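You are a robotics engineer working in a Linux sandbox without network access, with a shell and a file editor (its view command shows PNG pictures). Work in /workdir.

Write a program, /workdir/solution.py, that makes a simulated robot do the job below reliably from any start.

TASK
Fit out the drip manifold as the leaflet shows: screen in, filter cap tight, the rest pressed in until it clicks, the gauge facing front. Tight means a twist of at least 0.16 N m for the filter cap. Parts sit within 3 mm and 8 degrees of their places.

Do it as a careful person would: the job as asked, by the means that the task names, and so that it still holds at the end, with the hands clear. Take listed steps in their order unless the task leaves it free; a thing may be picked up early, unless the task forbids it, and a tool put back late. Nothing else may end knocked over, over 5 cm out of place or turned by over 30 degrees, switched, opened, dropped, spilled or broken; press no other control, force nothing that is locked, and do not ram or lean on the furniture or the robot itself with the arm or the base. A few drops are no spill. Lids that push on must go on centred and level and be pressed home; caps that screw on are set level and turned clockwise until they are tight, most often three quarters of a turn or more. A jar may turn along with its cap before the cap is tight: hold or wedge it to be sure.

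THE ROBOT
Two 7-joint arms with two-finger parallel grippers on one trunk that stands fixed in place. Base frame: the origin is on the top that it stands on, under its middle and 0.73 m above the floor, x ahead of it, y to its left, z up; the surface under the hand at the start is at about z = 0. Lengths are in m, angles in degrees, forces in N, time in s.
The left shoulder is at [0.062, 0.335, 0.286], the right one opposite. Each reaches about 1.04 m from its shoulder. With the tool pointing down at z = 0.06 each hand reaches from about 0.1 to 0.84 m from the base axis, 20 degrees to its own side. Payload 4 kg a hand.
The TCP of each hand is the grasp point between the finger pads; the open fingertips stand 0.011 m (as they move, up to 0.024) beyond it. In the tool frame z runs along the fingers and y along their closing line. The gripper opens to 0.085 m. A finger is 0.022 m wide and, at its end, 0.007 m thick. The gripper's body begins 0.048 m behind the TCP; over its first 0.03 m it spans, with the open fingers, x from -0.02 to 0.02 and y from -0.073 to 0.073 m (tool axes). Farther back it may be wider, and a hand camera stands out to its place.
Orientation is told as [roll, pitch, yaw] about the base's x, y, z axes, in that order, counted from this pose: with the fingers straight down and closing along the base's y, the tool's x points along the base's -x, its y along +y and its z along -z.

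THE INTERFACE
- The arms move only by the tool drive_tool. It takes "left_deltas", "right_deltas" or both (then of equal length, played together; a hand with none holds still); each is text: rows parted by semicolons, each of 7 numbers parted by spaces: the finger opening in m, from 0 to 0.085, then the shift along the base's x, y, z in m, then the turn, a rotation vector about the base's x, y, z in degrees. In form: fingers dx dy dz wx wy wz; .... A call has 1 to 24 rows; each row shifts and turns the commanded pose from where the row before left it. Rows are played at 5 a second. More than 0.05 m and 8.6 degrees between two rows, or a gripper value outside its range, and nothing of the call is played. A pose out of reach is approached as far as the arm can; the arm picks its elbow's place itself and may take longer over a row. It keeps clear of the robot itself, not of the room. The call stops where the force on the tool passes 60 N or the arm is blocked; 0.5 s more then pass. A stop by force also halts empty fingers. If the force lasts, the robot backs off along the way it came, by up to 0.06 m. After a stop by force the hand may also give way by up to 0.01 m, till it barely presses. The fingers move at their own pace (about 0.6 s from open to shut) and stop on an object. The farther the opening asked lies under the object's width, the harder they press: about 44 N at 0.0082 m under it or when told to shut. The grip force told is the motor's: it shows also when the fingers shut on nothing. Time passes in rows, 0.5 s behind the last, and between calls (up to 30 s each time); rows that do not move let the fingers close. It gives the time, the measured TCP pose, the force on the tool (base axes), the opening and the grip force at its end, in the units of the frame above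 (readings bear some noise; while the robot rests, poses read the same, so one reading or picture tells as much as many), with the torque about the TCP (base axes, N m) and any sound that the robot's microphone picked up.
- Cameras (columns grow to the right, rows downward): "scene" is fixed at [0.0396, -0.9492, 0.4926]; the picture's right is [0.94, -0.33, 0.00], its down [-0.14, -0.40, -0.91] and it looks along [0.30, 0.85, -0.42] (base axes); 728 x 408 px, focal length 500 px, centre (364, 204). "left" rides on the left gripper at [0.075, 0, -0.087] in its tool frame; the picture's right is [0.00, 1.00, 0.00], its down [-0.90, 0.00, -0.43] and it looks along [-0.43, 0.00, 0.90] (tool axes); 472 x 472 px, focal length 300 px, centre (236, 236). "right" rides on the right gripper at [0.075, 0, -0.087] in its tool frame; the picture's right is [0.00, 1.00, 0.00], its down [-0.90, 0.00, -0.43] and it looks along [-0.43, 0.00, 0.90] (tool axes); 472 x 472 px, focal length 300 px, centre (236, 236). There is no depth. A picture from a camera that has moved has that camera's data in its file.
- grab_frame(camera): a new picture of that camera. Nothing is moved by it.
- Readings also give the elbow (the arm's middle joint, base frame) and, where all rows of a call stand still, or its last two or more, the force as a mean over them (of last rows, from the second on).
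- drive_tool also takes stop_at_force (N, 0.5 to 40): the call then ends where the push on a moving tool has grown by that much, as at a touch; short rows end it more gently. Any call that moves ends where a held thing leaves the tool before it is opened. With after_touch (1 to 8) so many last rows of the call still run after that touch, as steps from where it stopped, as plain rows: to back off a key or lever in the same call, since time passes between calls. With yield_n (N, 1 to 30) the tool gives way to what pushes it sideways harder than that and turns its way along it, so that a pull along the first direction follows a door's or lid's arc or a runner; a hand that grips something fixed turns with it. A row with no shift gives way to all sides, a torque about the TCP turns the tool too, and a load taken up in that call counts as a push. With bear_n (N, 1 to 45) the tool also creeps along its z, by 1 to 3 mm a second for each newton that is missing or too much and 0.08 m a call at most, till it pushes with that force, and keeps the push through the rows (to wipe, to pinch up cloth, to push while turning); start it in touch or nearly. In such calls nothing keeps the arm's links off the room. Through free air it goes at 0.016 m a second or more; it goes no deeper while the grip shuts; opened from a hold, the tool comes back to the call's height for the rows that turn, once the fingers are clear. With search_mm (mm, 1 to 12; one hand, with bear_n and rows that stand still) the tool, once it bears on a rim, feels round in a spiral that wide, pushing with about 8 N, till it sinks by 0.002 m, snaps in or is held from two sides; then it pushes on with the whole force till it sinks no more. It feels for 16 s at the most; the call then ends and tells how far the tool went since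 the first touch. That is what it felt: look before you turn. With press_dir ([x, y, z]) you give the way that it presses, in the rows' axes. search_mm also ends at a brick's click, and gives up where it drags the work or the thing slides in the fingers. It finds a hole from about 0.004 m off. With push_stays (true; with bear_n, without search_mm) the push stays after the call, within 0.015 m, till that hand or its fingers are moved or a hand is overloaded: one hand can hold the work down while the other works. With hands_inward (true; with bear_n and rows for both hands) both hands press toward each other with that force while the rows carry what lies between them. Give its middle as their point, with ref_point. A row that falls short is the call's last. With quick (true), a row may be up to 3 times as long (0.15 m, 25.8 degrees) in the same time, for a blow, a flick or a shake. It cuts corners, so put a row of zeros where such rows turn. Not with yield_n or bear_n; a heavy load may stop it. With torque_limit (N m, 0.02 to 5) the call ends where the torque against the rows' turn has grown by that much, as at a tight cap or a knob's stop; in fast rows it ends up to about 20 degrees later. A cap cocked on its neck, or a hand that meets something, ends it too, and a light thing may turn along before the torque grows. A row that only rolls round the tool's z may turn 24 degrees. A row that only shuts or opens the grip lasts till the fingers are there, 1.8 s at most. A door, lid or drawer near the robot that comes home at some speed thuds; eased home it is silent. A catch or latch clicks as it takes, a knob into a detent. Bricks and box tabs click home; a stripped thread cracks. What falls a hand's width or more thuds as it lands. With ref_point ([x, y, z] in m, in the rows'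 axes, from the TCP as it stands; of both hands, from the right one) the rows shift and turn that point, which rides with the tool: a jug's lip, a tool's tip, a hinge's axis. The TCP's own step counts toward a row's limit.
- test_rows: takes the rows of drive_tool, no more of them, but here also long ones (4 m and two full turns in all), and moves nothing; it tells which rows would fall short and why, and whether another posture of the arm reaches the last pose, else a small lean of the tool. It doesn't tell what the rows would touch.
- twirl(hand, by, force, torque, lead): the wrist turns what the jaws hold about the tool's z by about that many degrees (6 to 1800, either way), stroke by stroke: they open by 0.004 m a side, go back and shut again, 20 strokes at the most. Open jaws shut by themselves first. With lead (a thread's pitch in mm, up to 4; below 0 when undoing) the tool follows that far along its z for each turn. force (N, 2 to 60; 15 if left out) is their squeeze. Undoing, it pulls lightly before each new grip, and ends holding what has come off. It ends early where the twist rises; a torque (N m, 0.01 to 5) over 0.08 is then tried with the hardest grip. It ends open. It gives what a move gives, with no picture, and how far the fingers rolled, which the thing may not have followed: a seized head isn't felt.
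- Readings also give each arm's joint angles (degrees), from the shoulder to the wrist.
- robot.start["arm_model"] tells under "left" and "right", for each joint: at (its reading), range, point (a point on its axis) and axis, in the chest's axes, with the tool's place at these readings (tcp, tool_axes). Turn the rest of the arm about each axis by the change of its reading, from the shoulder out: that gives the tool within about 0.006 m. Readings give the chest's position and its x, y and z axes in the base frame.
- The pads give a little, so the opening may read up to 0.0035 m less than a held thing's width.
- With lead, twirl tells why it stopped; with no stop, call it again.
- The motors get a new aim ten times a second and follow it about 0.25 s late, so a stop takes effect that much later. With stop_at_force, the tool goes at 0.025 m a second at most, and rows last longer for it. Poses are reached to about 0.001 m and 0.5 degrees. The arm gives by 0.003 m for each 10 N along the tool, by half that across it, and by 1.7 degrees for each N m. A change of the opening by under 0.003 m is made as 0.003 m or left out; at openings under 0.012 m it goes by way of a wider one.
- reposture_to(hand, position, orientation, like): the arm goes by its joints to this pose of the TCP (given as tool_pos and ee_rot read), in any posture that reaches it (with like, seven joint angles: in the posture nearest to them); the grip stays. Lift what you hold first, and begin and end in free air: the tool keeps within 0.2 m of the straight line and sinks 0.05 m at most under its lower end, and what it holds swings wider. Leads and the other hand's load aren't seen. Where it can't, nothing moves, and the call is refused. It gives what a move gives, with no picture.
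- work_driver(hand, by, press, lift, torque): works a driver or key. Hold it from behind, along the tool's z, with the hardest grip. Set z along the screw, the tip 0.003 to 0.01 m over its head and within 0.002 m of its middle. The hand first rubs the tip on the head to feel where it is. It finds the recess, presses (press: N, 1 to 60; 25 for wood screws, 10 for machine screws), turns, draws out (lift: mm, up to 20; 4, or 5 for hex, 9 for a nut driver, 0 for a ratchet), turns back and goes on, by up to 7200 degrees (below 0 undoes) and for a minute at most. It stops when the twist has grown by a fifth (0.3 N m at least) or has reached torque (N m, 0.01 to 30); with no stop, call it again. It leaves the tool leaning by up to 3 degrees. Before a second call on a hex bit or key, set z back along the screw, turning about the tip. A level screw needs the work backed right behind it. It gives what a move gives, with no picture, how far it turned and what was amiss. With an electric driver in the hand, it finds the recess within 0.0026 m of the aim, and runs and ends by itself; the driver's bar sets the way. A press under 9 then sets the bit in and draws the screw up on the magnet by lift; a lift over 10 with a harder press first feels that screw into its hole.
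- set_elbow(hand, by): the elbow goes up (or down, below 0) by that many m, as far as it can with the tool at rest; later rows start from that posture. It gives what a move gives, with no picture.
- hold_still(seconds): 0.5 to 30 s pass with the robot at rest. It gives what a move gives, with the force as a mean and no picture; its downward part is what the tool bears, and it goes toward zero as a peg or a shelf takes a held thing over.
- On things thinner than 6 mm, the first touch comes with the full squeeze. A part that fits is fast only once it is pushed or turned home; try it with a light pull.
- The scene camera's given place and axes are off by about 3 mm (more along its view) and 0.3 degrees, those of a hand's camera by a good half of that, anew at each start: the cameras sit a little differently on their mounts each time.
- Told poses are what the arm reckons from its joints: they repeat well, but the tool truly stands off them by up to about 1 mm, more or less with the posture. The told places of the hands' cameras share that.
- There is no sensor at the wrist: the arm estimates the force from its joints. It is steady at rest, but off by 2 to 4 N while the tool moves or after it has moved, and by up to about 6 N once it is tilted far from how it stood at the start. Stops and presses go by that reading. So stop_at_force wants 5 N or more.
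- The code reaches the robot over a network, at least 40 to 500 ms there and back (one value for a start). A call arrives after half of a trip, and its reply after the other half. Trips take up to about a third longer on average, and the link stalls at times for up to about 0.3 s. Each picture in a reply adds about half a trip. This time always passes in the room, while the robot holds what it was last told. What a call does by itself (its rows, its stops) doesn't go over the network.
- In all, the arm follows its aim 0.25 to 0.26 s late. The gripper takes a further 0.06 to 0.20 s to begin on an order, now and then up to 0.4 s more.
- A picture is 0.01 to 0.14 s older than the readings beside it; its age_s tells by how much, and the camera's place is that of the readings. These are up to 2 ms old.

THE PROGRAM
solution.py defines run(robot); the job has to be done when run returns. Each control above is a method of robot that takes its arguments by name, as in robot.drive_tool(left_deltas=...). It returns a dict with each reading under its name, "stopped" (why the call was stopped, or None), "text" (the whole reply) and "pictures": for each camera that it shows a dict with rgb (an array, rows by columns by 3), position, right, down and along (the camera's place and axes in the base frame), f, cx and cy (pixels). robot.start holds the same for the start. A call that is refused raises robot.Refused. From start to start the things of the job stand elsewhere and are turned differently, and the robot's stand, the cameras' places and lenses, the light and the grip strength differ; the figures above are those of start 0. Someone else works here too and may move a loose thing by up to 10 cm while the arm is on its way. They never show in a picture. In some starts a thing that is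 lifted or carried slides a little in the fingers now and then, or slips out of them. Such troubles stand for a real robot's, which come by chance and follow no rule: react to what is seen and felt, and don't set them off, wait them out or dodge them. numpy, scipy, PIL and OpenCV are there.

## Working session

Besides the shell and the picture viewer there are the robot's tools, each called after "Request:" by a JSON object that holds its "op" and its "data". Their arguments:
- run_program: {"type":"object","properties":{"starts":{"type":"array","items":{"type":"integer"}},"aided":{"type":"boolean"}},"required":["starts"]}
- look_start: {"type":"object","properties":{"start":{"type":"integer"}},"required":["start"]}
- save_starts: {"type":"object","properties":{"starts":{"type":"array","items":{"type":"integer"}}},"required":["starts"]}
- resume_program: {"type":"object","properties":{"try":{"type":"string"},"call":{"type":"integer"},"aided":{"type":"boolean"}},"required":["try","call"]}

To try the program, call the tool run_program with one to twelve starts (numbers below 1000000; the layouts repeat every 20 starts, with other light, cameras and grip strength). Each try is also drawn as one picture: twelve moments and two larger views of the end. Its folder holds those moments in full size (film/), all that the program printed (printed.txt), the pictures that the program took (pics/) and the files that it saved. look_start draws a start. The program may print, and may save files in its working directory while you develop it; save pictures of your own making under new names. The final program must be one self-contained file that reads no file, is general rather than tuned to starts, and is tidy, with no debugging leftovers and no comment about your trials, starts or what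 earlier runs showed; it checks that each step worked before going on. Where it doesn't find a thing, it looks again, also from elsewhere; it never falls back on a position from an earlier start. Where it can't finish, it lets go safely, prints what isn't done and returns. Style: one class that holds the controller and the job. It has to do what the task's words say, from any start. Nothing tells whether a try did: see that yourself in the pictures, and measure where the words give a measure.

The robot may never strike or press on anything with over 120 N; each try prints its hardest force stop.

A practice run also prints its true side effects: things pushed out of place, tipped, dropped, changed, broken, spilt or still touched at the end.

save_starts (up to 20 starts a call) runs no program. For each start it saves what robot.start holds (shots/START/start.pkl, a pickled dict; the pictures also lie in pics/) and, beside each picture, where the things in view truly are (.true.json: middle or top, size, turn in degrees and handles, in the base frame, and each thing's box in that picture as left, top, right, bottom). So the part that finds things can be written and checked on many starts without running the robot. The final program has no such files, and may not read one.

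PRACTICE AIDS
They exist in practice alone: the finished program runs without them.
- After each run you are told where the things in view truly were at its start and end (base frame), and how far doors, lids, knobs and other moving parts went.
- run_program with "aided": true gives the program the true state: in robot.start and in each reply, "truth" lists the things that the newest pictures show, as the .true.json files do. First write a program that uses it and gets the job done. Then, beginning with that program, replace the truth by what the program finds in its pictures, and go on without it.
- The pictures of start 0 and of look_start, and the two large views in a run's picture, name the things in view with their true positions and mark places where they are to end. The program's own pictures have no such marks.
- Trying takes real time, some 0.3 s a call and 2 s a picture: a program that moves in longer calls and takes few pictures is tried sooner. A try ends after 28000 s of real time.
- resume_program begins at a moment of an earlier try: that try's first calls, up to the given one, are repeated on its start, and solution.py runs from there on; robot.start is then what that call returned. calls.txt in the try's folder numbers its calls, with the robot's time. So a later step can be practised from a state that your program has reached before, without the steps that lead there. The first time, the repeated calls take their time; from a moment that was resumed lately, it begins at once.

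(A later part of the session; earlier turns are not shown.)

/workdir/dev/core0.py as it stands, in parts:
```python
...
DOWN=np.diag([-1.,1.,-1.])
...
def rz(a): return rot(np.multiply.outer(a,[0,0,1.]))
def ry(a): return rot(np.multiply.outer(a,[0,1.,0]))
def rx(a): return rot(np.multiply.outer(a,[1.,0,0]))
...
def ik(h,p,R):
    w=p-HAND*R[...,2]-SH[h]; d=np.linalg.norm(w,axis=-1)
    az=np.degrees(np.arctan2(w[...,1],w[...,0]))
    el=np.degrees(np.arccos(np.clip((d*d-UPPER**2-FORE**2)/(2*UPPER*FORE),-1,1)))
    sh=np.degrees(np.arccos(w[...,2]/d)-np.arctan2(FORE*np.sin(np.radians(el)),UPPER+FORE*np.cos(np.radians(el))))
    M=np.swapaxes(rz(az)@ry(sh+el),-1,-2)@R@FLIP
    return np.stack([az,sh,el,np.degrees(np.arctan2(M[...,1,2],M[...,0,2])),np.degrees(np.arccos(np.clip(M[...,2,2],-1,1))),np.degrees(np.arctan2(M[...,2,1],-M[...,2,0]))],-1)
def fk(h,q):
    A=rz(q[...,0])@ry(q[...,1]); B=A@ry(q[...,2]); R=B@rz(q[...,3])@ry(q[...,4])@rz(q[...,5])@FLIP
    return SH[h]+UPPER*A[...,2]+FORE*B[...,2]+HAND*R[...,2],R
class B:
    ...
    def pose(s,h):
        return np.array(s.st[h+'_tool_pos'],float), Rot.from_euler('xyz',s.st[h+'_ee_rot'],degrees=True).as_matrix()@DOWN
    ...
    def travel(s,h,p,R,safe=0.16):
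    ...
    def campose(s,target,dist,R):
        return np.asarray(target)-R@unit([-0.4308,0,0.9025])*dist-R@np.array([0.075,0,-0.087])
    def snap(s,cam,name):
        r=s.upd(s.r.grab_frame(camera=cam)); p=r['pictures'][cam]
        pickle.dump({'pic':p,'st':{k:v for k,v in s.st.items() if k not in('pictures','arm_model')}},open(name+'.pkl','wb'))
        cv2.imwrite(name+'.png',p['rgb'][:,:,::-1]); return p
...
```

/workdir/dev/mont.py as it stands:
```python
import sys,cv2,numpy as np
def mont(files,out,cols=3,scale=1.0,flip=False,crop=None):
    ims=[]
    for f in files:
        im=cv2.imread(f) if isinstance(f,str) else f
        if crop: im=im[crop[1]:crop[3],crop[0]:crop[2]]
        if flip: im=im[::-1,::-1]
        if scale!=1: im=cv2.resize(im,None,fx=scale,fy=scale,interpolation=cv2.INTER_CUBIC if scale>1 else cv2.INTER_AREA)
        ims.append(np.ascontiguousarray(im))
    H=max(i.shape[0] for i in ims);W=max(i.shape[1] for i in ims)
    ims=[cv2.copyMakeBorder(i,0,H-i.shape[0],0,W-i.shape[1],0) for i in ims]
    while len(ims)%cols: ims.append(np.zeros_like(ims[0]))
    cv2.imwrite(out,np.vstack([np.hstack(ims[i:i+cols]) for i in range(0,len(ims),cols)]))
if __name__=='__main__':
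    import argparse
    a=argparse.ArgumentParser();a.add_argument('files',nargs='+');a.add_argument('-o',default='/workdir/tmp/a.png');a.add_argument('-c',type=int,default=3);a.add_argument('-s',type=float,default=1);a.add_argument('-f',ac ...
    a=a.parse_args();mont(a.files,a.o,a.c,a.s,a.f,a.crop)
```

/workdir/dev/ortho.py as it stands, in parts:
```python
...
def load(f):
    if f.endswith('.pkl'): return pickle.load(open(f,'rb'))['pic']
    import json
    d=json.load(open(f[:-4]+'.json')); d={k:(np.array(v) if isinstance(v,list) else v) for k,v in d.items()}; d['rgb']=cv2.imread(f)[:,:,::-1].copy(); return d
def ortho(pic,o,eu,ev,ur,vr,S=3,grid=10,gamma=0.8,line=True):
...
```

View /workdir/tmp/a.png

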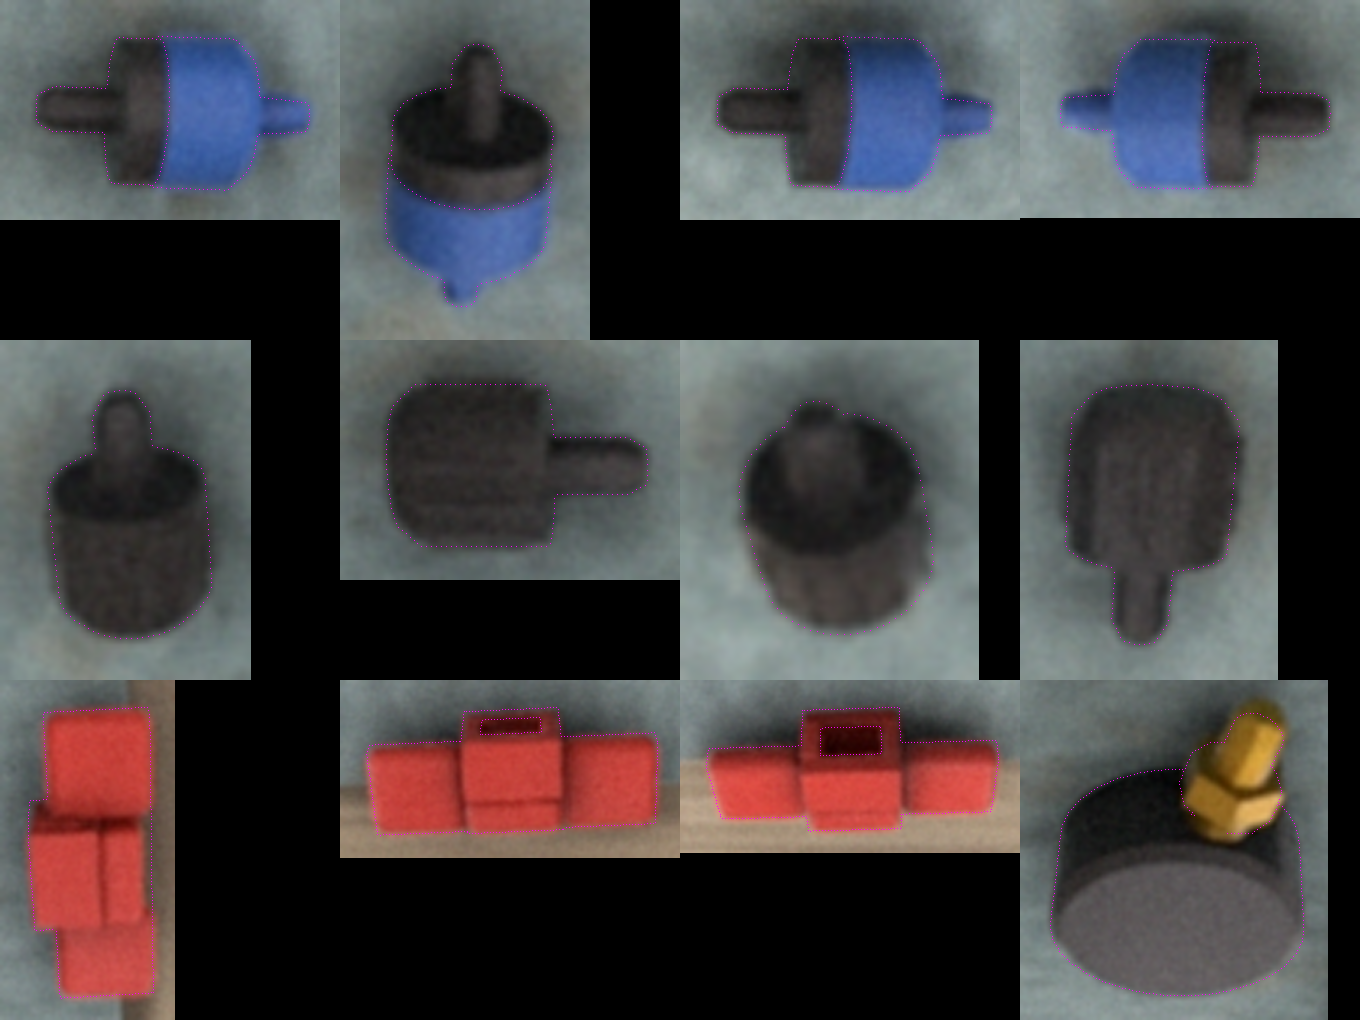

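```bash
cd /workdir
python3 - <<'E'
import sys; sys.path.insert(0,'/workdir/dev')
from ortho import *
ims=[]
for i,c in [(16,(0.375,0.08)),(15,(0.325,0.08)),(8,(0.375,-0.02)),(10,(0.325,0.13))]:
    p=pickle.load(open(f'/workdir/shots/{i}/start.pkl','rb'))['pictures']['scene']
    ims.append(ortho(p,[c[0],c[1],0],[0,-1,0],[1,0,0],(-900,900),(-550,500),0.4,100))
mont(ims,'/workdir/tmp/a.png',2)
E
```

```text
(no output)
```

View /workdir/tmp/a.png

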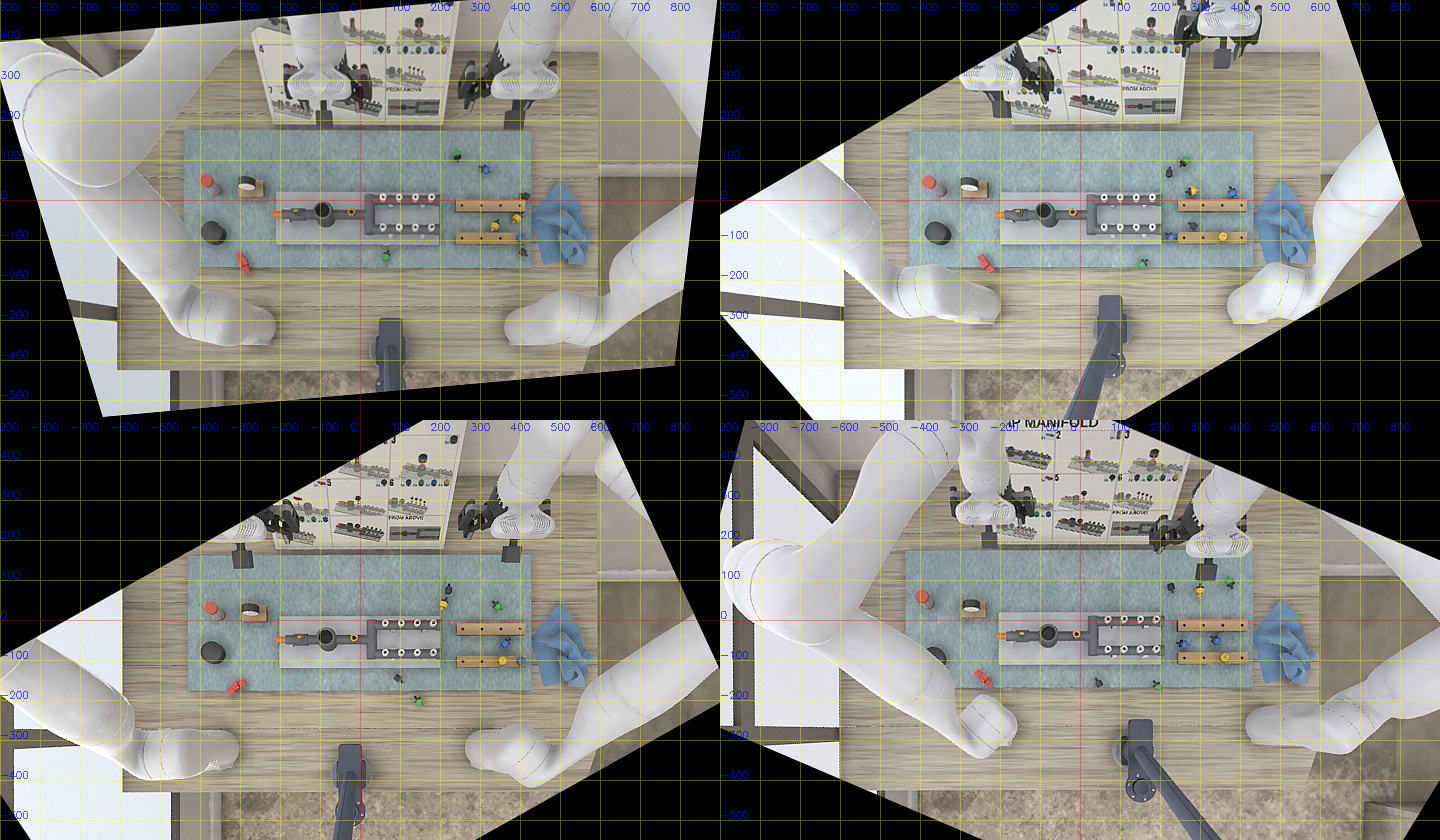

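```bash
cd /workdir
cat dev/core0.py > solution.py; cat >> solution.py <<'E'
def run(robot):
    b=B(robot); b.info=lambda *a:0
    T=robot.start['truth']; M=[t for t in T if t['name']=='drip manifold'][0]
    def park(h):
        s=1 if h=='left' else -1
        b.travel(h,*fk(h,np.array([s*120,15,118,0,47,np.clip(s*b.st[h+'_joint angles'][6],-100,100)])),0.2)
    def view(h,tg,d,yaws,name,tilts=(10,)):
        best=None; p0,Ra=b.pose(h); qa=ik(h,p0,Ra); qa[5]=(1 if h=='left' else -1)*b.st[h+'_joint angles'][6]
        for y in yaws:
            for t in tilts:
                R=rz(y)@ry(t)@DOWN; p=b.campose(tg,d,R); q=ik(h,p,R)
                if 15<q[2]<138 and 15<q[4]<110 and abs(q[5])<160 and abs(q[3])<150 and p[2]>0.135 and p[0]<0.56 and (p-0.3*R[:,2])[0]<0.6:
                    c=np.abs(q-qa).max()+abs(t-10)
                    if best is None or c<best[0]: best=(c,p,R,y)
        if best is None: return None
        b.travel(h,best[1],best[2],0.14); b.snap(h,name); return best[3]
    man=lambda u:np.array(M['centre'])+rz(M['yaw'])@[u,0,0.017]
    park('left')
    for h,ys in [('right',(-0.4,-0.18,0.04)),('left',(0.45,0.24))]:
        for i,y in enumerate(ys): a=view(h,[0.35,y,0.01],0.365,(90,-90),f's_{h}{i}')
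        a=view(h,man(0.1),0.23,(a+90,a-90),f'm_{h}0') or 0
        view(h,man(-0.07),0.23,(a+90,a-90),f'm_{h}1')
        seen=[np.array(t['centre']) for t in b.st['truth']+T if ('dripper' in t['name'] or 'stopper' in t['name'] if h=='right' else t['name'] in('valve handle','pressure gauge','filter cap'))]
        done=[]
        for c in sorted(seen,key=lambda c:-c[1] if h=='right' else c[1]):
            if all(np.linalg.norm(c-d)>0.1 for d in done) and len(done)<3:
                done.append(c); view(h,c,0.225,range(0,360,30),f'c_{h}{len(done)}',(-20,-10,0,10,20,30))
        if h=='right': park(h)
    print('end')
E
```

```text
(no output)
```

Request:
{"op": "run_program", "data": {"starts": [100,101,103,105,111,112,113,117], "aided": true}}

```text
start 100: the program ran to its end; ended at 43 s after 28 calls; force stops 0; side effects: none; picture: runs/012_start100/film.png
truly, at the start (base frame, m): drip manifold middle [0.325, -0.07, 0.043], turned -90.0 degrees; filter screen middle [0.395, 0.28, 0.04], turned -90.0 degrees; filter cap middle [0.285, 0.28, 0.025], turned -90.0 degrees; valve handle middle [0.187, 0.251, 0.009], turned 144.0 degrees; pressure gauge middle [0.405, 0.236, 0.018], turned -118.0 degrees; blue dripper middle [0.318, -0.391, 0.019], turned -40.0 degrees; green dripper middle [0.188, -0.249, 0.009], turned -139.0 degrees; black stopper middle [0.45, -0.308, 0.017], turned 8.0 degrees; yellow dripper middle [0.314, -0.328, 0.019], turned 179.0 degrees; yellow dripper middle [0.404, -0.309, 0.019], turned 64.0 degrees; blue dripper middle [0.239, -0.474, 0.019], turned -146.0 degrees; green dripper middle [0.471, -0.357, 0.019], turned -78.0 degrees; black stopper middle [0.168, -0.196, 0.008], turned 132.0 degrees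; blue cloth middle [0.289, -0.589, 0.017], its own corners [[0.275, -0.584, 0.001], [0.342, -0.605, 0.001], [0.406, -0.556, 0.001], [0.214, -0.534, 0.001]], 28% lying open; manifold leaflet middle [0.654, -0.094, 0.138], turned -91.0 degrees; manifold work board middle [0.375, -0.07, 0.012], turned -90.0 degrees
truly, at the end (base frame, m): drip manifold middle [0.325, -0.07, 0.043], turned -90.0 degrees; filter screen middle [0.395, 0.28, 0.04], turned -90.0 degrees; filter cap middle [0.285, 0.28, 0.025], turned -90.0 degrees; valve handle middle [0.187, 0.251, 0.009], turned 144.0 degrees; pressure gauge middle [0.405, 0.236, 0.018], turned -118.0 degrees; blue dripper middle [0.318, -0.391, 0.019], turned -40.0 degrees; green dripper middle [0.188, -0.249, 0.009], turned -139.0 degrees; black stopper middle [0.45, -0.308, 0.017], turned 8.0 degrees; yellow dripper middle [0.314, -0.328, 0.019], turned 179.0 degrees; yellow dripper middle [0.404, -0.309, 0.019], turned 64.0 degrees; blue dripper middle [0.239, -0.474, 0.019], turned -146.0 degrees; green dripper middle [0.471, -0.357, 0.019], turned -78.0 degrees; black stopper middle [0.168, -0.196, 0.008], turned 132.0 degrees; manifold work board middle [0.375, -0.07, 0.012], turned -90.0 degrees; blue cloth middle [0.289, -0.589, 0.017], its own corners [[0.275, -0.584, 0.001], [0.342, -0.605, 0.001], [0.406, -0.556, 0.001], [0.214, -0.534, 0.001]], 28% lying open
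end

start 101: the program ran to its end; ended at 57 s after 32 calls; force stops 0; side effects: none; picture: runs/012_start101/film.png
truly, at the start (base frame, m): drip manifold middle [0.325, -0.07, 0.043], turned -90.0 degrees; filter screen middle [0.408, 0.296, 0.04], turned 149.0 degrees; filter cap middle [0.271, 0.296, 0.025], turned 96.0 degrees; valve handle middle [0.214, 0.191, 0.017], turned -77.0 degrees; pressure gauge middle [0.395, 0.19, 0.045], turned -90.0 degrees; blue dripper middle [0.319, -0.365, 0.019], turned -65.0 degrees; green dripper middle [0.219, -0.142, 0.018], turned 103.0 degrees; black stopper middle [0.485, -0.352, 0.017], turned -29.0 degrees; yellow dripper middle [0.275, -0.419, 0.03], turned -90.0 degrees; yellow dripper middle [0.398, -0.431, 0.018], turned -15.0 degrees; blue dripper middle [0.195, -0.463, 0.01], turned 94.0 degrees; green dripper middle [0.431, -0.274, 0.018], turned 41.0 degrees; black stopper middle [0.275, -0.372, 0.026], turned -90.0 degrees; blue cloth middle [0.289, -0.589, 0.017], its own corners [[0.275, -0.584, 0.001], [0.342, -0.605, 0.001], [0.406, -0.556, 0.001], [0.214, -0.534, 0.001]], 28% lying open; manifold leaflet middle [0.648, -0.07, 0.138], turned -90.0 degrees; manifold work board middle [0.375, -0.07, 0.012], turned -90.0 degrees
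truly, at the end (base frame, m): drip manifold middle [0.325, -0.07, 0.043], turned -90.0 degrees; filter screen middle [0.408, 0.296, 0.04], turned 149.0 degrees; filter cap middle [0.271, 0.296, 0.025], turned 96.0 degrees; valve handle middle [0.214, 0.191, 0.017], turned -77.0 degrees; pressure gauge middle [0.395, 0.19, 0.045], turned -90.0 degrees; blue dripper middle [0.319, -0.365, 0.019], turned -65.0 degrees; green dripper middle [0.219, -0.142, 0.018], turned 103.0 degrees; black stopper middle [0.485, -0.352, 0.017], turned -29.0 degrees; yellow dripper middle [0.275, -0.419, 0.03], turned -90.0 degrees; yellow dripper middle [0.398, -0.431, 0.018], turned -15.0 degrees; blue dripper middle [0.195, -0.463, 0.01], turned 94.0 degrees; green dripper middle [0.431, -0.274, 0.018], turned 41.0 degrees; black stopper middle [0.275, -0.372, 0.026], turned -90.0 degrees; manifold work board middle [0.375, -0.07, 0.012], turned -90.0 degrees; blue cloth middle [0.289, -0.589, 0.017], its own corners [[0.275, -0.584, 0.001], [0.342, -0.605, 0.001], [0.406, -0.556, 0.001], [0.214, -0.534, 0.001]], 28% lying open
end

start 103: the program ran to its end; ended at 47 s after 31 calls; force stops 0; side effects: none; picture: runs/012_start103/film.png
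truly, at the start (base frame, m): drip manifold middle [0.311, 0.011, 0.041], turned 23.0 degrees; filter screen middle [0.407, 0.278, 0.04], turned 149.0 degrees; filter cap middle [0.285, 0.28, 0.025], turned -90.0 degrees; valve handle middle [0.206, 0.328, 0.017], turned -47.0 degrees; pressure gauge middle [0.395, 0.19, 0.045], turned -90.0 degrees; blue dripper middle [0.397, -0.289, 0.019], turned 34.0 degrees; green dripper middle [0.214, -0.217, 0.019], turned -133.0 degrees; black stopper middle [0.382, -0.326, 0.017], turned -174.0 degrees; yellow dripper middle [0.307, -0.406, 0.019], turned -157.0 degrees; yellow dripper middle [0.345, -0.275, 0.019], turned 86.0 degrees; blue dripper middle [0.249, -0.174, 0.019], turned -156.0 degrees; green dripper middle [0.486, -0.313, 0.019], turned 163.0 degrees; black stopper middle [0.292, -0.222, 0.017], turned 147.0 degrees; manifold work board middle [0.375, -0.07, 0.012], turned -90.0 degrees; manifold leaflet middle [0.652, -0.045, 0.138], turned -90.0 degrees; blue cloth middle [0.289, -0.589, 0.017], its own corners [[0.275, -0.584, 0.001], [0.342, -0.605, 0.001], [0.406, -0.556, 0.001], [0.214, -0.534, 0.001]], 28% lying open
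truly, at the end (base frame, m): drip manifold middle [0.311, 0.011, 0.041], turned 23.0 degrees; filter screen middle [0.407, 0.278, 0.04], turned 149.0 degrees; filter cap middle [0.285, 0.28, 0.025], turned -90.0 degrees; valve handle middle [0.206, 0.328, 0.017], turned -47.0 degrees; pressure gauge middle [0.395, 0.19, 0.045], turned -90.0 degrees; blue dripper middle [0.397, -0.289, 0.019], turned 34.0 degrees; green dripper middle [0.214, -0.217, 0.019], turned -133.0 degrees; black stopper middle [0.382, -0.326, 0.017], turned -174.0 degrees; yellow dripper middle [0.307, -0.406, 0.019], turned -157.0 degrees; yellow dripper middle [0.345, -0.275, 0.019], turned 86.0 degrees; blue dripper middle [0.249, -0.174, 0.019], turned -156.0 degrees; green dripper middle [0.486, -0.313, 0.019], turned 163.0 degrees; black stopper middle [0.292, -0.222, 0.017], turned 147.0 degrees; manifold work board middle [0.375, -0.07, 0.012], turned -90.0 degrees; blue cloth middle [0.289, -0.589, 0.017], its own corners [[0.275, -0.584, 0.001], [0.342, -0.605, 0.001], [0.406, -0.556, 0.001], [0.214, -0.534, 0.001]], 28% lying open
end

start 105: the program ran to its end; ended at 49 s after 28 calls; force stops 1, the hardest at 64 N; side effects: none; picture: runs/012_start105/film.png
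truly, at the start (base frame, m): drip manifold middle [0.325, -0.07, 0.043], turned -90.0 degrees; filter screen middle [0.395, 0.28, 0.04], turned -90.0 degrees; filter cap middle [0.268, 0.281, 0.025], turned 127.0 degrees; valve handle middle [0.173, 0.293, 0.008], turned 133.0 degrees; pressure gauge middle [0.373, 0.238, 0.018], turned 138.0 degrees; blue dripper middle [0.425, -0.448, 0.019], turned -55.0 degrees; green dripper middle [0.196, -0.187, 0.011], turned 101.0 degrees; black stopper middle [0.476, -0.342, 0.017], turned -104.0 degrees; yellow dripper middle [0.166, -0.251, 0.009], turned 141.0 degrees; yellow dripper middle [0.465, -0.398, 0.019], turned -166.0 degrees; blue dripper middle [0.304, -0.365, 0.019], turned -93.0 degrees; green dripper middle [0.425, -0.34, 0.019], turned -28.0 degrees; black stopper middle [0.303, -0.418, 0.017], turned -100.0 degrees; blue cloth middle [0.289, -0.589, 0.017], its own corners [[0.275, -0.584, 0.001], [0.342, -0.605, 0.001], [0.406, -0.556, 0.001], [0.214, -0.534, 0.001]], 28% lying open; manifold leaflet middle [0.648, -0.07, 0.138], turned -90.0 degrees; manifold work board middle [0.375, -0.07, 0.012], turned -90.0 degrees
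truly, at the end (base frame, m): drip manifold middle [0.325, -0.07, 0.043], turned -90.0 degrees; filter screen middle [0.395, 0.28, 0.04], turned -90.0 degrees; filter cap middle [0.268, 0.281, 0.025], turned 127.0 degrees; valve handle middle [0.173, 0.293, 0.008], turned 133.0 degrees; pressure gauge middle [0.373, 0.238, 0.018], turned 138.0 degrees; blue dripper middle [0.425, -0.448, 0.019], turned -55.0 degrees; green dripper middle [0.196, -0.187, 0.011], turned 101.0 degrees; black stopper middle [0.476, -0.342, 0.017], turned -104.0 degrees; yellow dripper middle [0.166, -0.251, 0.009], turned 141.0 degrees; yellow dripper middle [0.465, -0.398, 0.019], turned -166.0 degrees; blue dripper middle [0.304, -0.365, 0.019], turned -93.0 degrees; green dripper middle [0.425, -0.34, 0.019], turned -28.0 degrees; black stopper middle [0.303, -0.418, 0.017], turned -100.0 degrees; manifold work board middle [0.375, -0.07, 0.012], turned -90.0 degrees
end

start 111: the program ran to its end; ended at 43 s after 28 calls; force stops 0; side effects: none; picture: runs/012_start111/film.png
truly, at the start (base frame, m): drip manifold middle [0.275, 0.08, 0.043], turned -90.0 degrees; filter screen middle [0.345, 0.43, 0.04], turned -90.0 degrees; filter cap middle [0.235, 0.43, 0.025], turned -90.0 degrees; valve handle middle [0.201, 0.326, 0.017], turned 145.0 degrees; pressure gauge middle [0.345, 0.34, 0.045], turned -90.0 degrees; blue dripper middle [0.37, -0.284, 0.018], turned -24.0 degrees; green dripper middle [0.127, -0.107, 0.01], turned -81.0 degrees; black stopper middle [0.411, -0.242, 0.017], turned 77.0 degrees; yellow dripper middle [0.166, -0.329, 0.018], turned 16.0 degrees; yellow dripper middle [0.271, -0.142, 0.018], turned 92.0 degrees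; blue dripper middle [0.254, -0.308, 0.02], turned 28.0 degrees; green dripper middle [0.267, -0.259, 0.018], turned 148.0 degrees; black stopper middle [0.253, -0.181, 0.017], turned 121.0 degrees; manifold leaflet middle [0.602, 0.052, 0.138], turned -89.0 degrees; manifold work board middle [0.325, 0.08, 0.012], turned -90.0 degrees
truly, at the end (base frame, m): drip manifold middle [0.275, 0.08, 0.043], turned -90.0 degrees; filter screen middle [0.345, 0.43, 0.04], turned -90.0 degrees; filter cap middle [0.235, 0.43, 0.025], turned -90.0 degrees; valve handle middle [0.201, 0.326, 0.017], turned 145.0 degrees; pressure gauge middle [0.345, 0.34, 0.045], turned -90.0 degrees; blue dripper middle [0.37, -0.284, 0.018], turned -24.0 degrees; green dripper middle [0.127, -0.107, 0.01], turned -81.0 degrees; black stopper middle [0.411, -0.242, 0.017], turned 77.0 degrees; yellow dripper middle [0.166, -0.329, 0.018], turned 16.0 degrees; yellow dripper middle [0.271, -0.142, 0.018], turned 92.0 degrees; blue dripper middle [0.254, -0.308, 0.02], turned 28.0 degrees; green dripper middle [0.267, -0.259, 0.018], turned 148.0 degrees; black stopper middle [0.253, -0.181, 0.017], turned 121.0 degrees; manifold work board middle [0.325, 0.08, 0.012], turned -90.0 degrees; blue cloth middle [0.239, -0.439, 0.017], its own corners [[0.225, -0.434, 0.001], [0.292, -0.455, 0.001], [0.356, -0.406, 0.001], [0.164, -0.384, 0.001]], 28% lying open
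end

start 112: the program ran to its end; ended at 52 s after 29 calls; force stops 1, the hardest at 67 N; side effects: none; picture: runs/012_start112/film.png
truly, at the start (base frame, m): drip manifold middle [0.326, 0.047, 0.041], turned -15.0 degrees; filter screen middle [0.405, 0.412, 0.04], turned 76.0 degrees; valve handle middle [0.21, 0.288, 0.017], turned -88.0 degrees; pressure gauge middle [0.449, 0.287, 0.018], turned 163.0 degrees; blue dripper middle [0.431, -0.21, 0.018], turned 178.0 degrees; green dripper middle [0.299, -0.148, 0.018], turned -102.0 degrees; black stopper middle [0.465, -0.269, 0.017], turned -90.0 degrees; yellow dripper middle [0.308, -0.242, 0.018], turned 130.0 degrees; yellow dripper middle [0.313, -0.304, 0.018], turned 144.0 degrees; blue dripper middle [0.178, -0.329, 0.01], turned 162.0 degrees; green dripper middle [0.386, -0.239, 0.018], turned 139.0 degrees; black stopper middle [0.308, -0.187, 0.017], turned 129.0 degrees; manifold work board middle [0.375, 0.08, 0.012], turned -90.0 degrees; manifold leaflet middle [0.655, 0.061, 0.138], turned -89.0 degrees; blue cloth middle [0.289, -0.439, 0.017], its own corners [[0.275, -0.434, 0.001], [0.342, -0.455, 0.001], [0.406, -0.406, 0.001], [0.214, -0.384, 0.001]], 28% lying open
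truly, at the end (base frame, m): drip manifold middle [0.326, 0.047, 0.041], turned -15.0 degrees; filter screen middle [0.405, 0.412, 0.04], turned 76.0 degrees; filter cap middle [0.285, 0.43, 0.025], turned -90.0 degrees; valve handle middle [0.21, 0.288, 0.017], turned -88.0 degrees; pressure gauge middle [0.449, 0.287, 0.018], turned 163.0 degrees; blue dripper middle [0.431, -0.21, 0.018], turned 178.0 degrees; green dripper middle [0.299, -0.148, 0.018], turned -102.0 degrees; black stopper middle [0.465, -0.269, 0.017], turned -90.0 degrees; yellow dripper middle [0.308, -0.242, 0.018], turned 130.0 degrees; yellow dripper middle [0.313, -0.304, 0.018], turned 144.0 degrees; blue dripper middle [0.178, -0.329, 0.01], turned 162.0 degrees; green dripper middle [0.386, -0.239, 0.018], turned 139.0 degrees; black stopper middle [0.308, -0.187, 0.017], turned 129.0 degrees; manifold work board middle [0.375, 0.08, 0.012], turned -90.0 degrees; manifold leaflet middle [0.655, 0.061, 0.138], turned -89.0 degrees
end

start 113: the program ran to its end; ended at 53 s after 28 calls; force stops 1, the hardest at 67 N; side effects: none; picture: runs/012_start113/film.png
truly, at the start (base frame, m): drip manifold middle [0.325, 0.08, 0.043], turned -90.0 degrees; filter screen middle [0.395, 0.43, 0.04], turned -90.0 degrees; filter cap middle [0.285, 0.43, 0.025], turned -90.0 degrees; pressure gauge middle [0.373, 0.383, 0.018], turned 151.0 degrees; blue dripper middle [0.321, -0.253, 0.018], turned -19.0 degrees; green dripper middle [0.177, -0.111, 0.01], turned 162.0 degrees; black stopper middle [0.402, -0.174, 0.017], turned -79.0 degrees; yellow dripper middle [0.275, -0.269, 0.03], turned -90.0 degrees; yellow dripper middle [0.3, -0.199, 0.018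], turned -20.0 degrees; blue dripper middle [0.317, -0.315, 0.018], turned -43.0 degrees; green dripper middle [0.431, -0.125, 0.018], turned 33.0 degrees; black stopper middle [0.275, -0.222, 0.026], turned -90.0 degrees; manifold work board middle [0.375, 0.08, 0.012], turned -90.0 degrees; manifold leaflet middle [0.652, 0.064, 0.138], turned -89.0 degrees; blue cloth middle [0.289, -0.439, 0.017], its own corners [[0.275, -0.434, 0.001], [0.342, -0.455, 0.001], [0.406, -0.406, 0.001], [0.214, -0.384, 0.001]], 28% lying open
truly, at the end (base frame, m): drip manifold middle [0.325, 0.08, 0.043], turned -90.0 degrees; filter screen middle [0.395, 0.43, 0.04], turned -90.0 degrees; filter cap middle [0.285, 0.43, 0.025], turned -90.0 degrees; valve handle middle [0.222, 0.454, 0.017], turned 131.0 degrees; pressure gauge middle [0.373, 0.383, 0.018], turned 151.0 degrees; blue dripper middle [0.321, -0.253, 0.018], turned -19.0 degrees; green dripper middle [0.177, -0.111, 0.01], turned 162.0 degrees; black stopper middle [0.402, -0.174, 0.017], turned -79.0 degrees; yellow dripper middle [0.275, -0.269, 0.03], turned -90.0 degrees; yellow dripper middle [0.3, -0.199, 0.018], turned -20.0 degrees; blue dripper middle [0.317, -0.315, 0.018], turned -43.0 degrees; green dripper middle [0.431, -0.125, 0.018], turned 33.0 degrees; black stopper middle [0.275, -0.222, 0.026], turned -90.0 degrees; manifold work board middle [0.375, 0.08, 0.012], turned -90.0 degrees
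end

start 117: the program ran to its end; ended at 61 s after 29 calls; force stops 1, the hardest at 72 N; side effects: none; picture: runs/012_start117/film.png
truly, at the start (base frame, m): drip manifold middle [0.325, 0.13, 0.043], turned -90.0 degrees; filter screen middle [0.395, 0.48, 0.04], turned -90.0 degrees; filter cap middle [0.285, 0.48, 0.025], turned -90.0 degrees; pressure gauge middle [0.395, 0.39, 0.045], turned -90.0 degrees; blue dripper middle [0.317, -0.247, 0.019], turned 173.0 degrees; green dripper middle [0.275, -0.125, 0.03], turned -90.0 degrees; black stopper middle [0.404, -0.178, 0.017], turned 20.0 degrees; yellow dripper middle [0.209, 0.026, 0.018], turned -9.0 degrees; yellow dripper middle [0.317, -0.157, 0.018], turned -23.0 degrees; blue dripper middle [0.275, -0.266, 0.03], turned -90.0 degrees; green dripper middle [0.452, -0.162, 0.019], turned -59.0 degrees; black stopper middle [0.197, -0.062, 0.01], turned 169.0 degrees; manifold work board middle [0.375, 0.13, 0.012], turned -90.0 degrees; manifold leaflet middle [0.654, 0.11, 0.138], turned -89.0 degrees; blue cloth middle [0.289, -0.389, 0.017], its own corners [[0.275, -0.384, 0.001], [0.342, -0.405, 0.001], [0.406, -0.356, 0.001], [0.214, -0.334, 0.001]], 28% lying open
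truly, at the end (base frame, m): drip manifold middle [0.325, 0.13, 0.043], turned -90.0 degrees; filter screen middle [0.395, 0.48, 0.04], turned -90.0 degrees; filter cap middle [0.285, 0.48, 0.025], turned -90.0 degrees; valve handle middle [0.207, 0.424, 0.017], turned -68.0 degrees; pressure gauge middle [0.395, 0.39, 0.045], turned -90.0 degrees; blue dripper middle [0.317, -0.247, 0.019], turned 173.0 degrees; green dripper middle [0.275, -0.125, 0.03], turned -90.0 degrees; black stopper middle [0.404, -0.178, 0.017], turned 20.0 degrees; yellow dripper middle [0.209, 0.026, 0.018], turned -9.0 degrees; yellow dripper middle [0.317, -0.157, 0.018], turned -23.0 degrees; blue dripper middle [0.275, -0.266, 0.03], turned -90.0 degrees; green dripper middle [0.452, -0.162, 0.019], turned -59.0 degrees; black stopper middle [0.197, -0.062, 0.01], turned 169.0 degrees; manifold work board middle [0.375, 0.13, 0.012], turned -90.0 degrees; manifold leaflet middle [0.654, 0.11, 0.138], turned -89.0 degrees
end
```

```bash
cd /workdir; ls; ls runs dev
```

```text
dev
pics
runs
shots
solution.py
start0
tmp
dev:
ba0.py
base0.py
base1.py
core0.py
fit0.py
g_man.py
g_parts.py
kin.py
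mont.py
ortho.py

runs:
002_start16
003_start16
004_start12
005_start12
006_start16
007_start16
008_start16
009_start16
010_start0
010_start16
010_start6
011_start16
012_start100
012_start101
012_start103
012_start105
012_start111
012_start112
012_start113
012_start117
```

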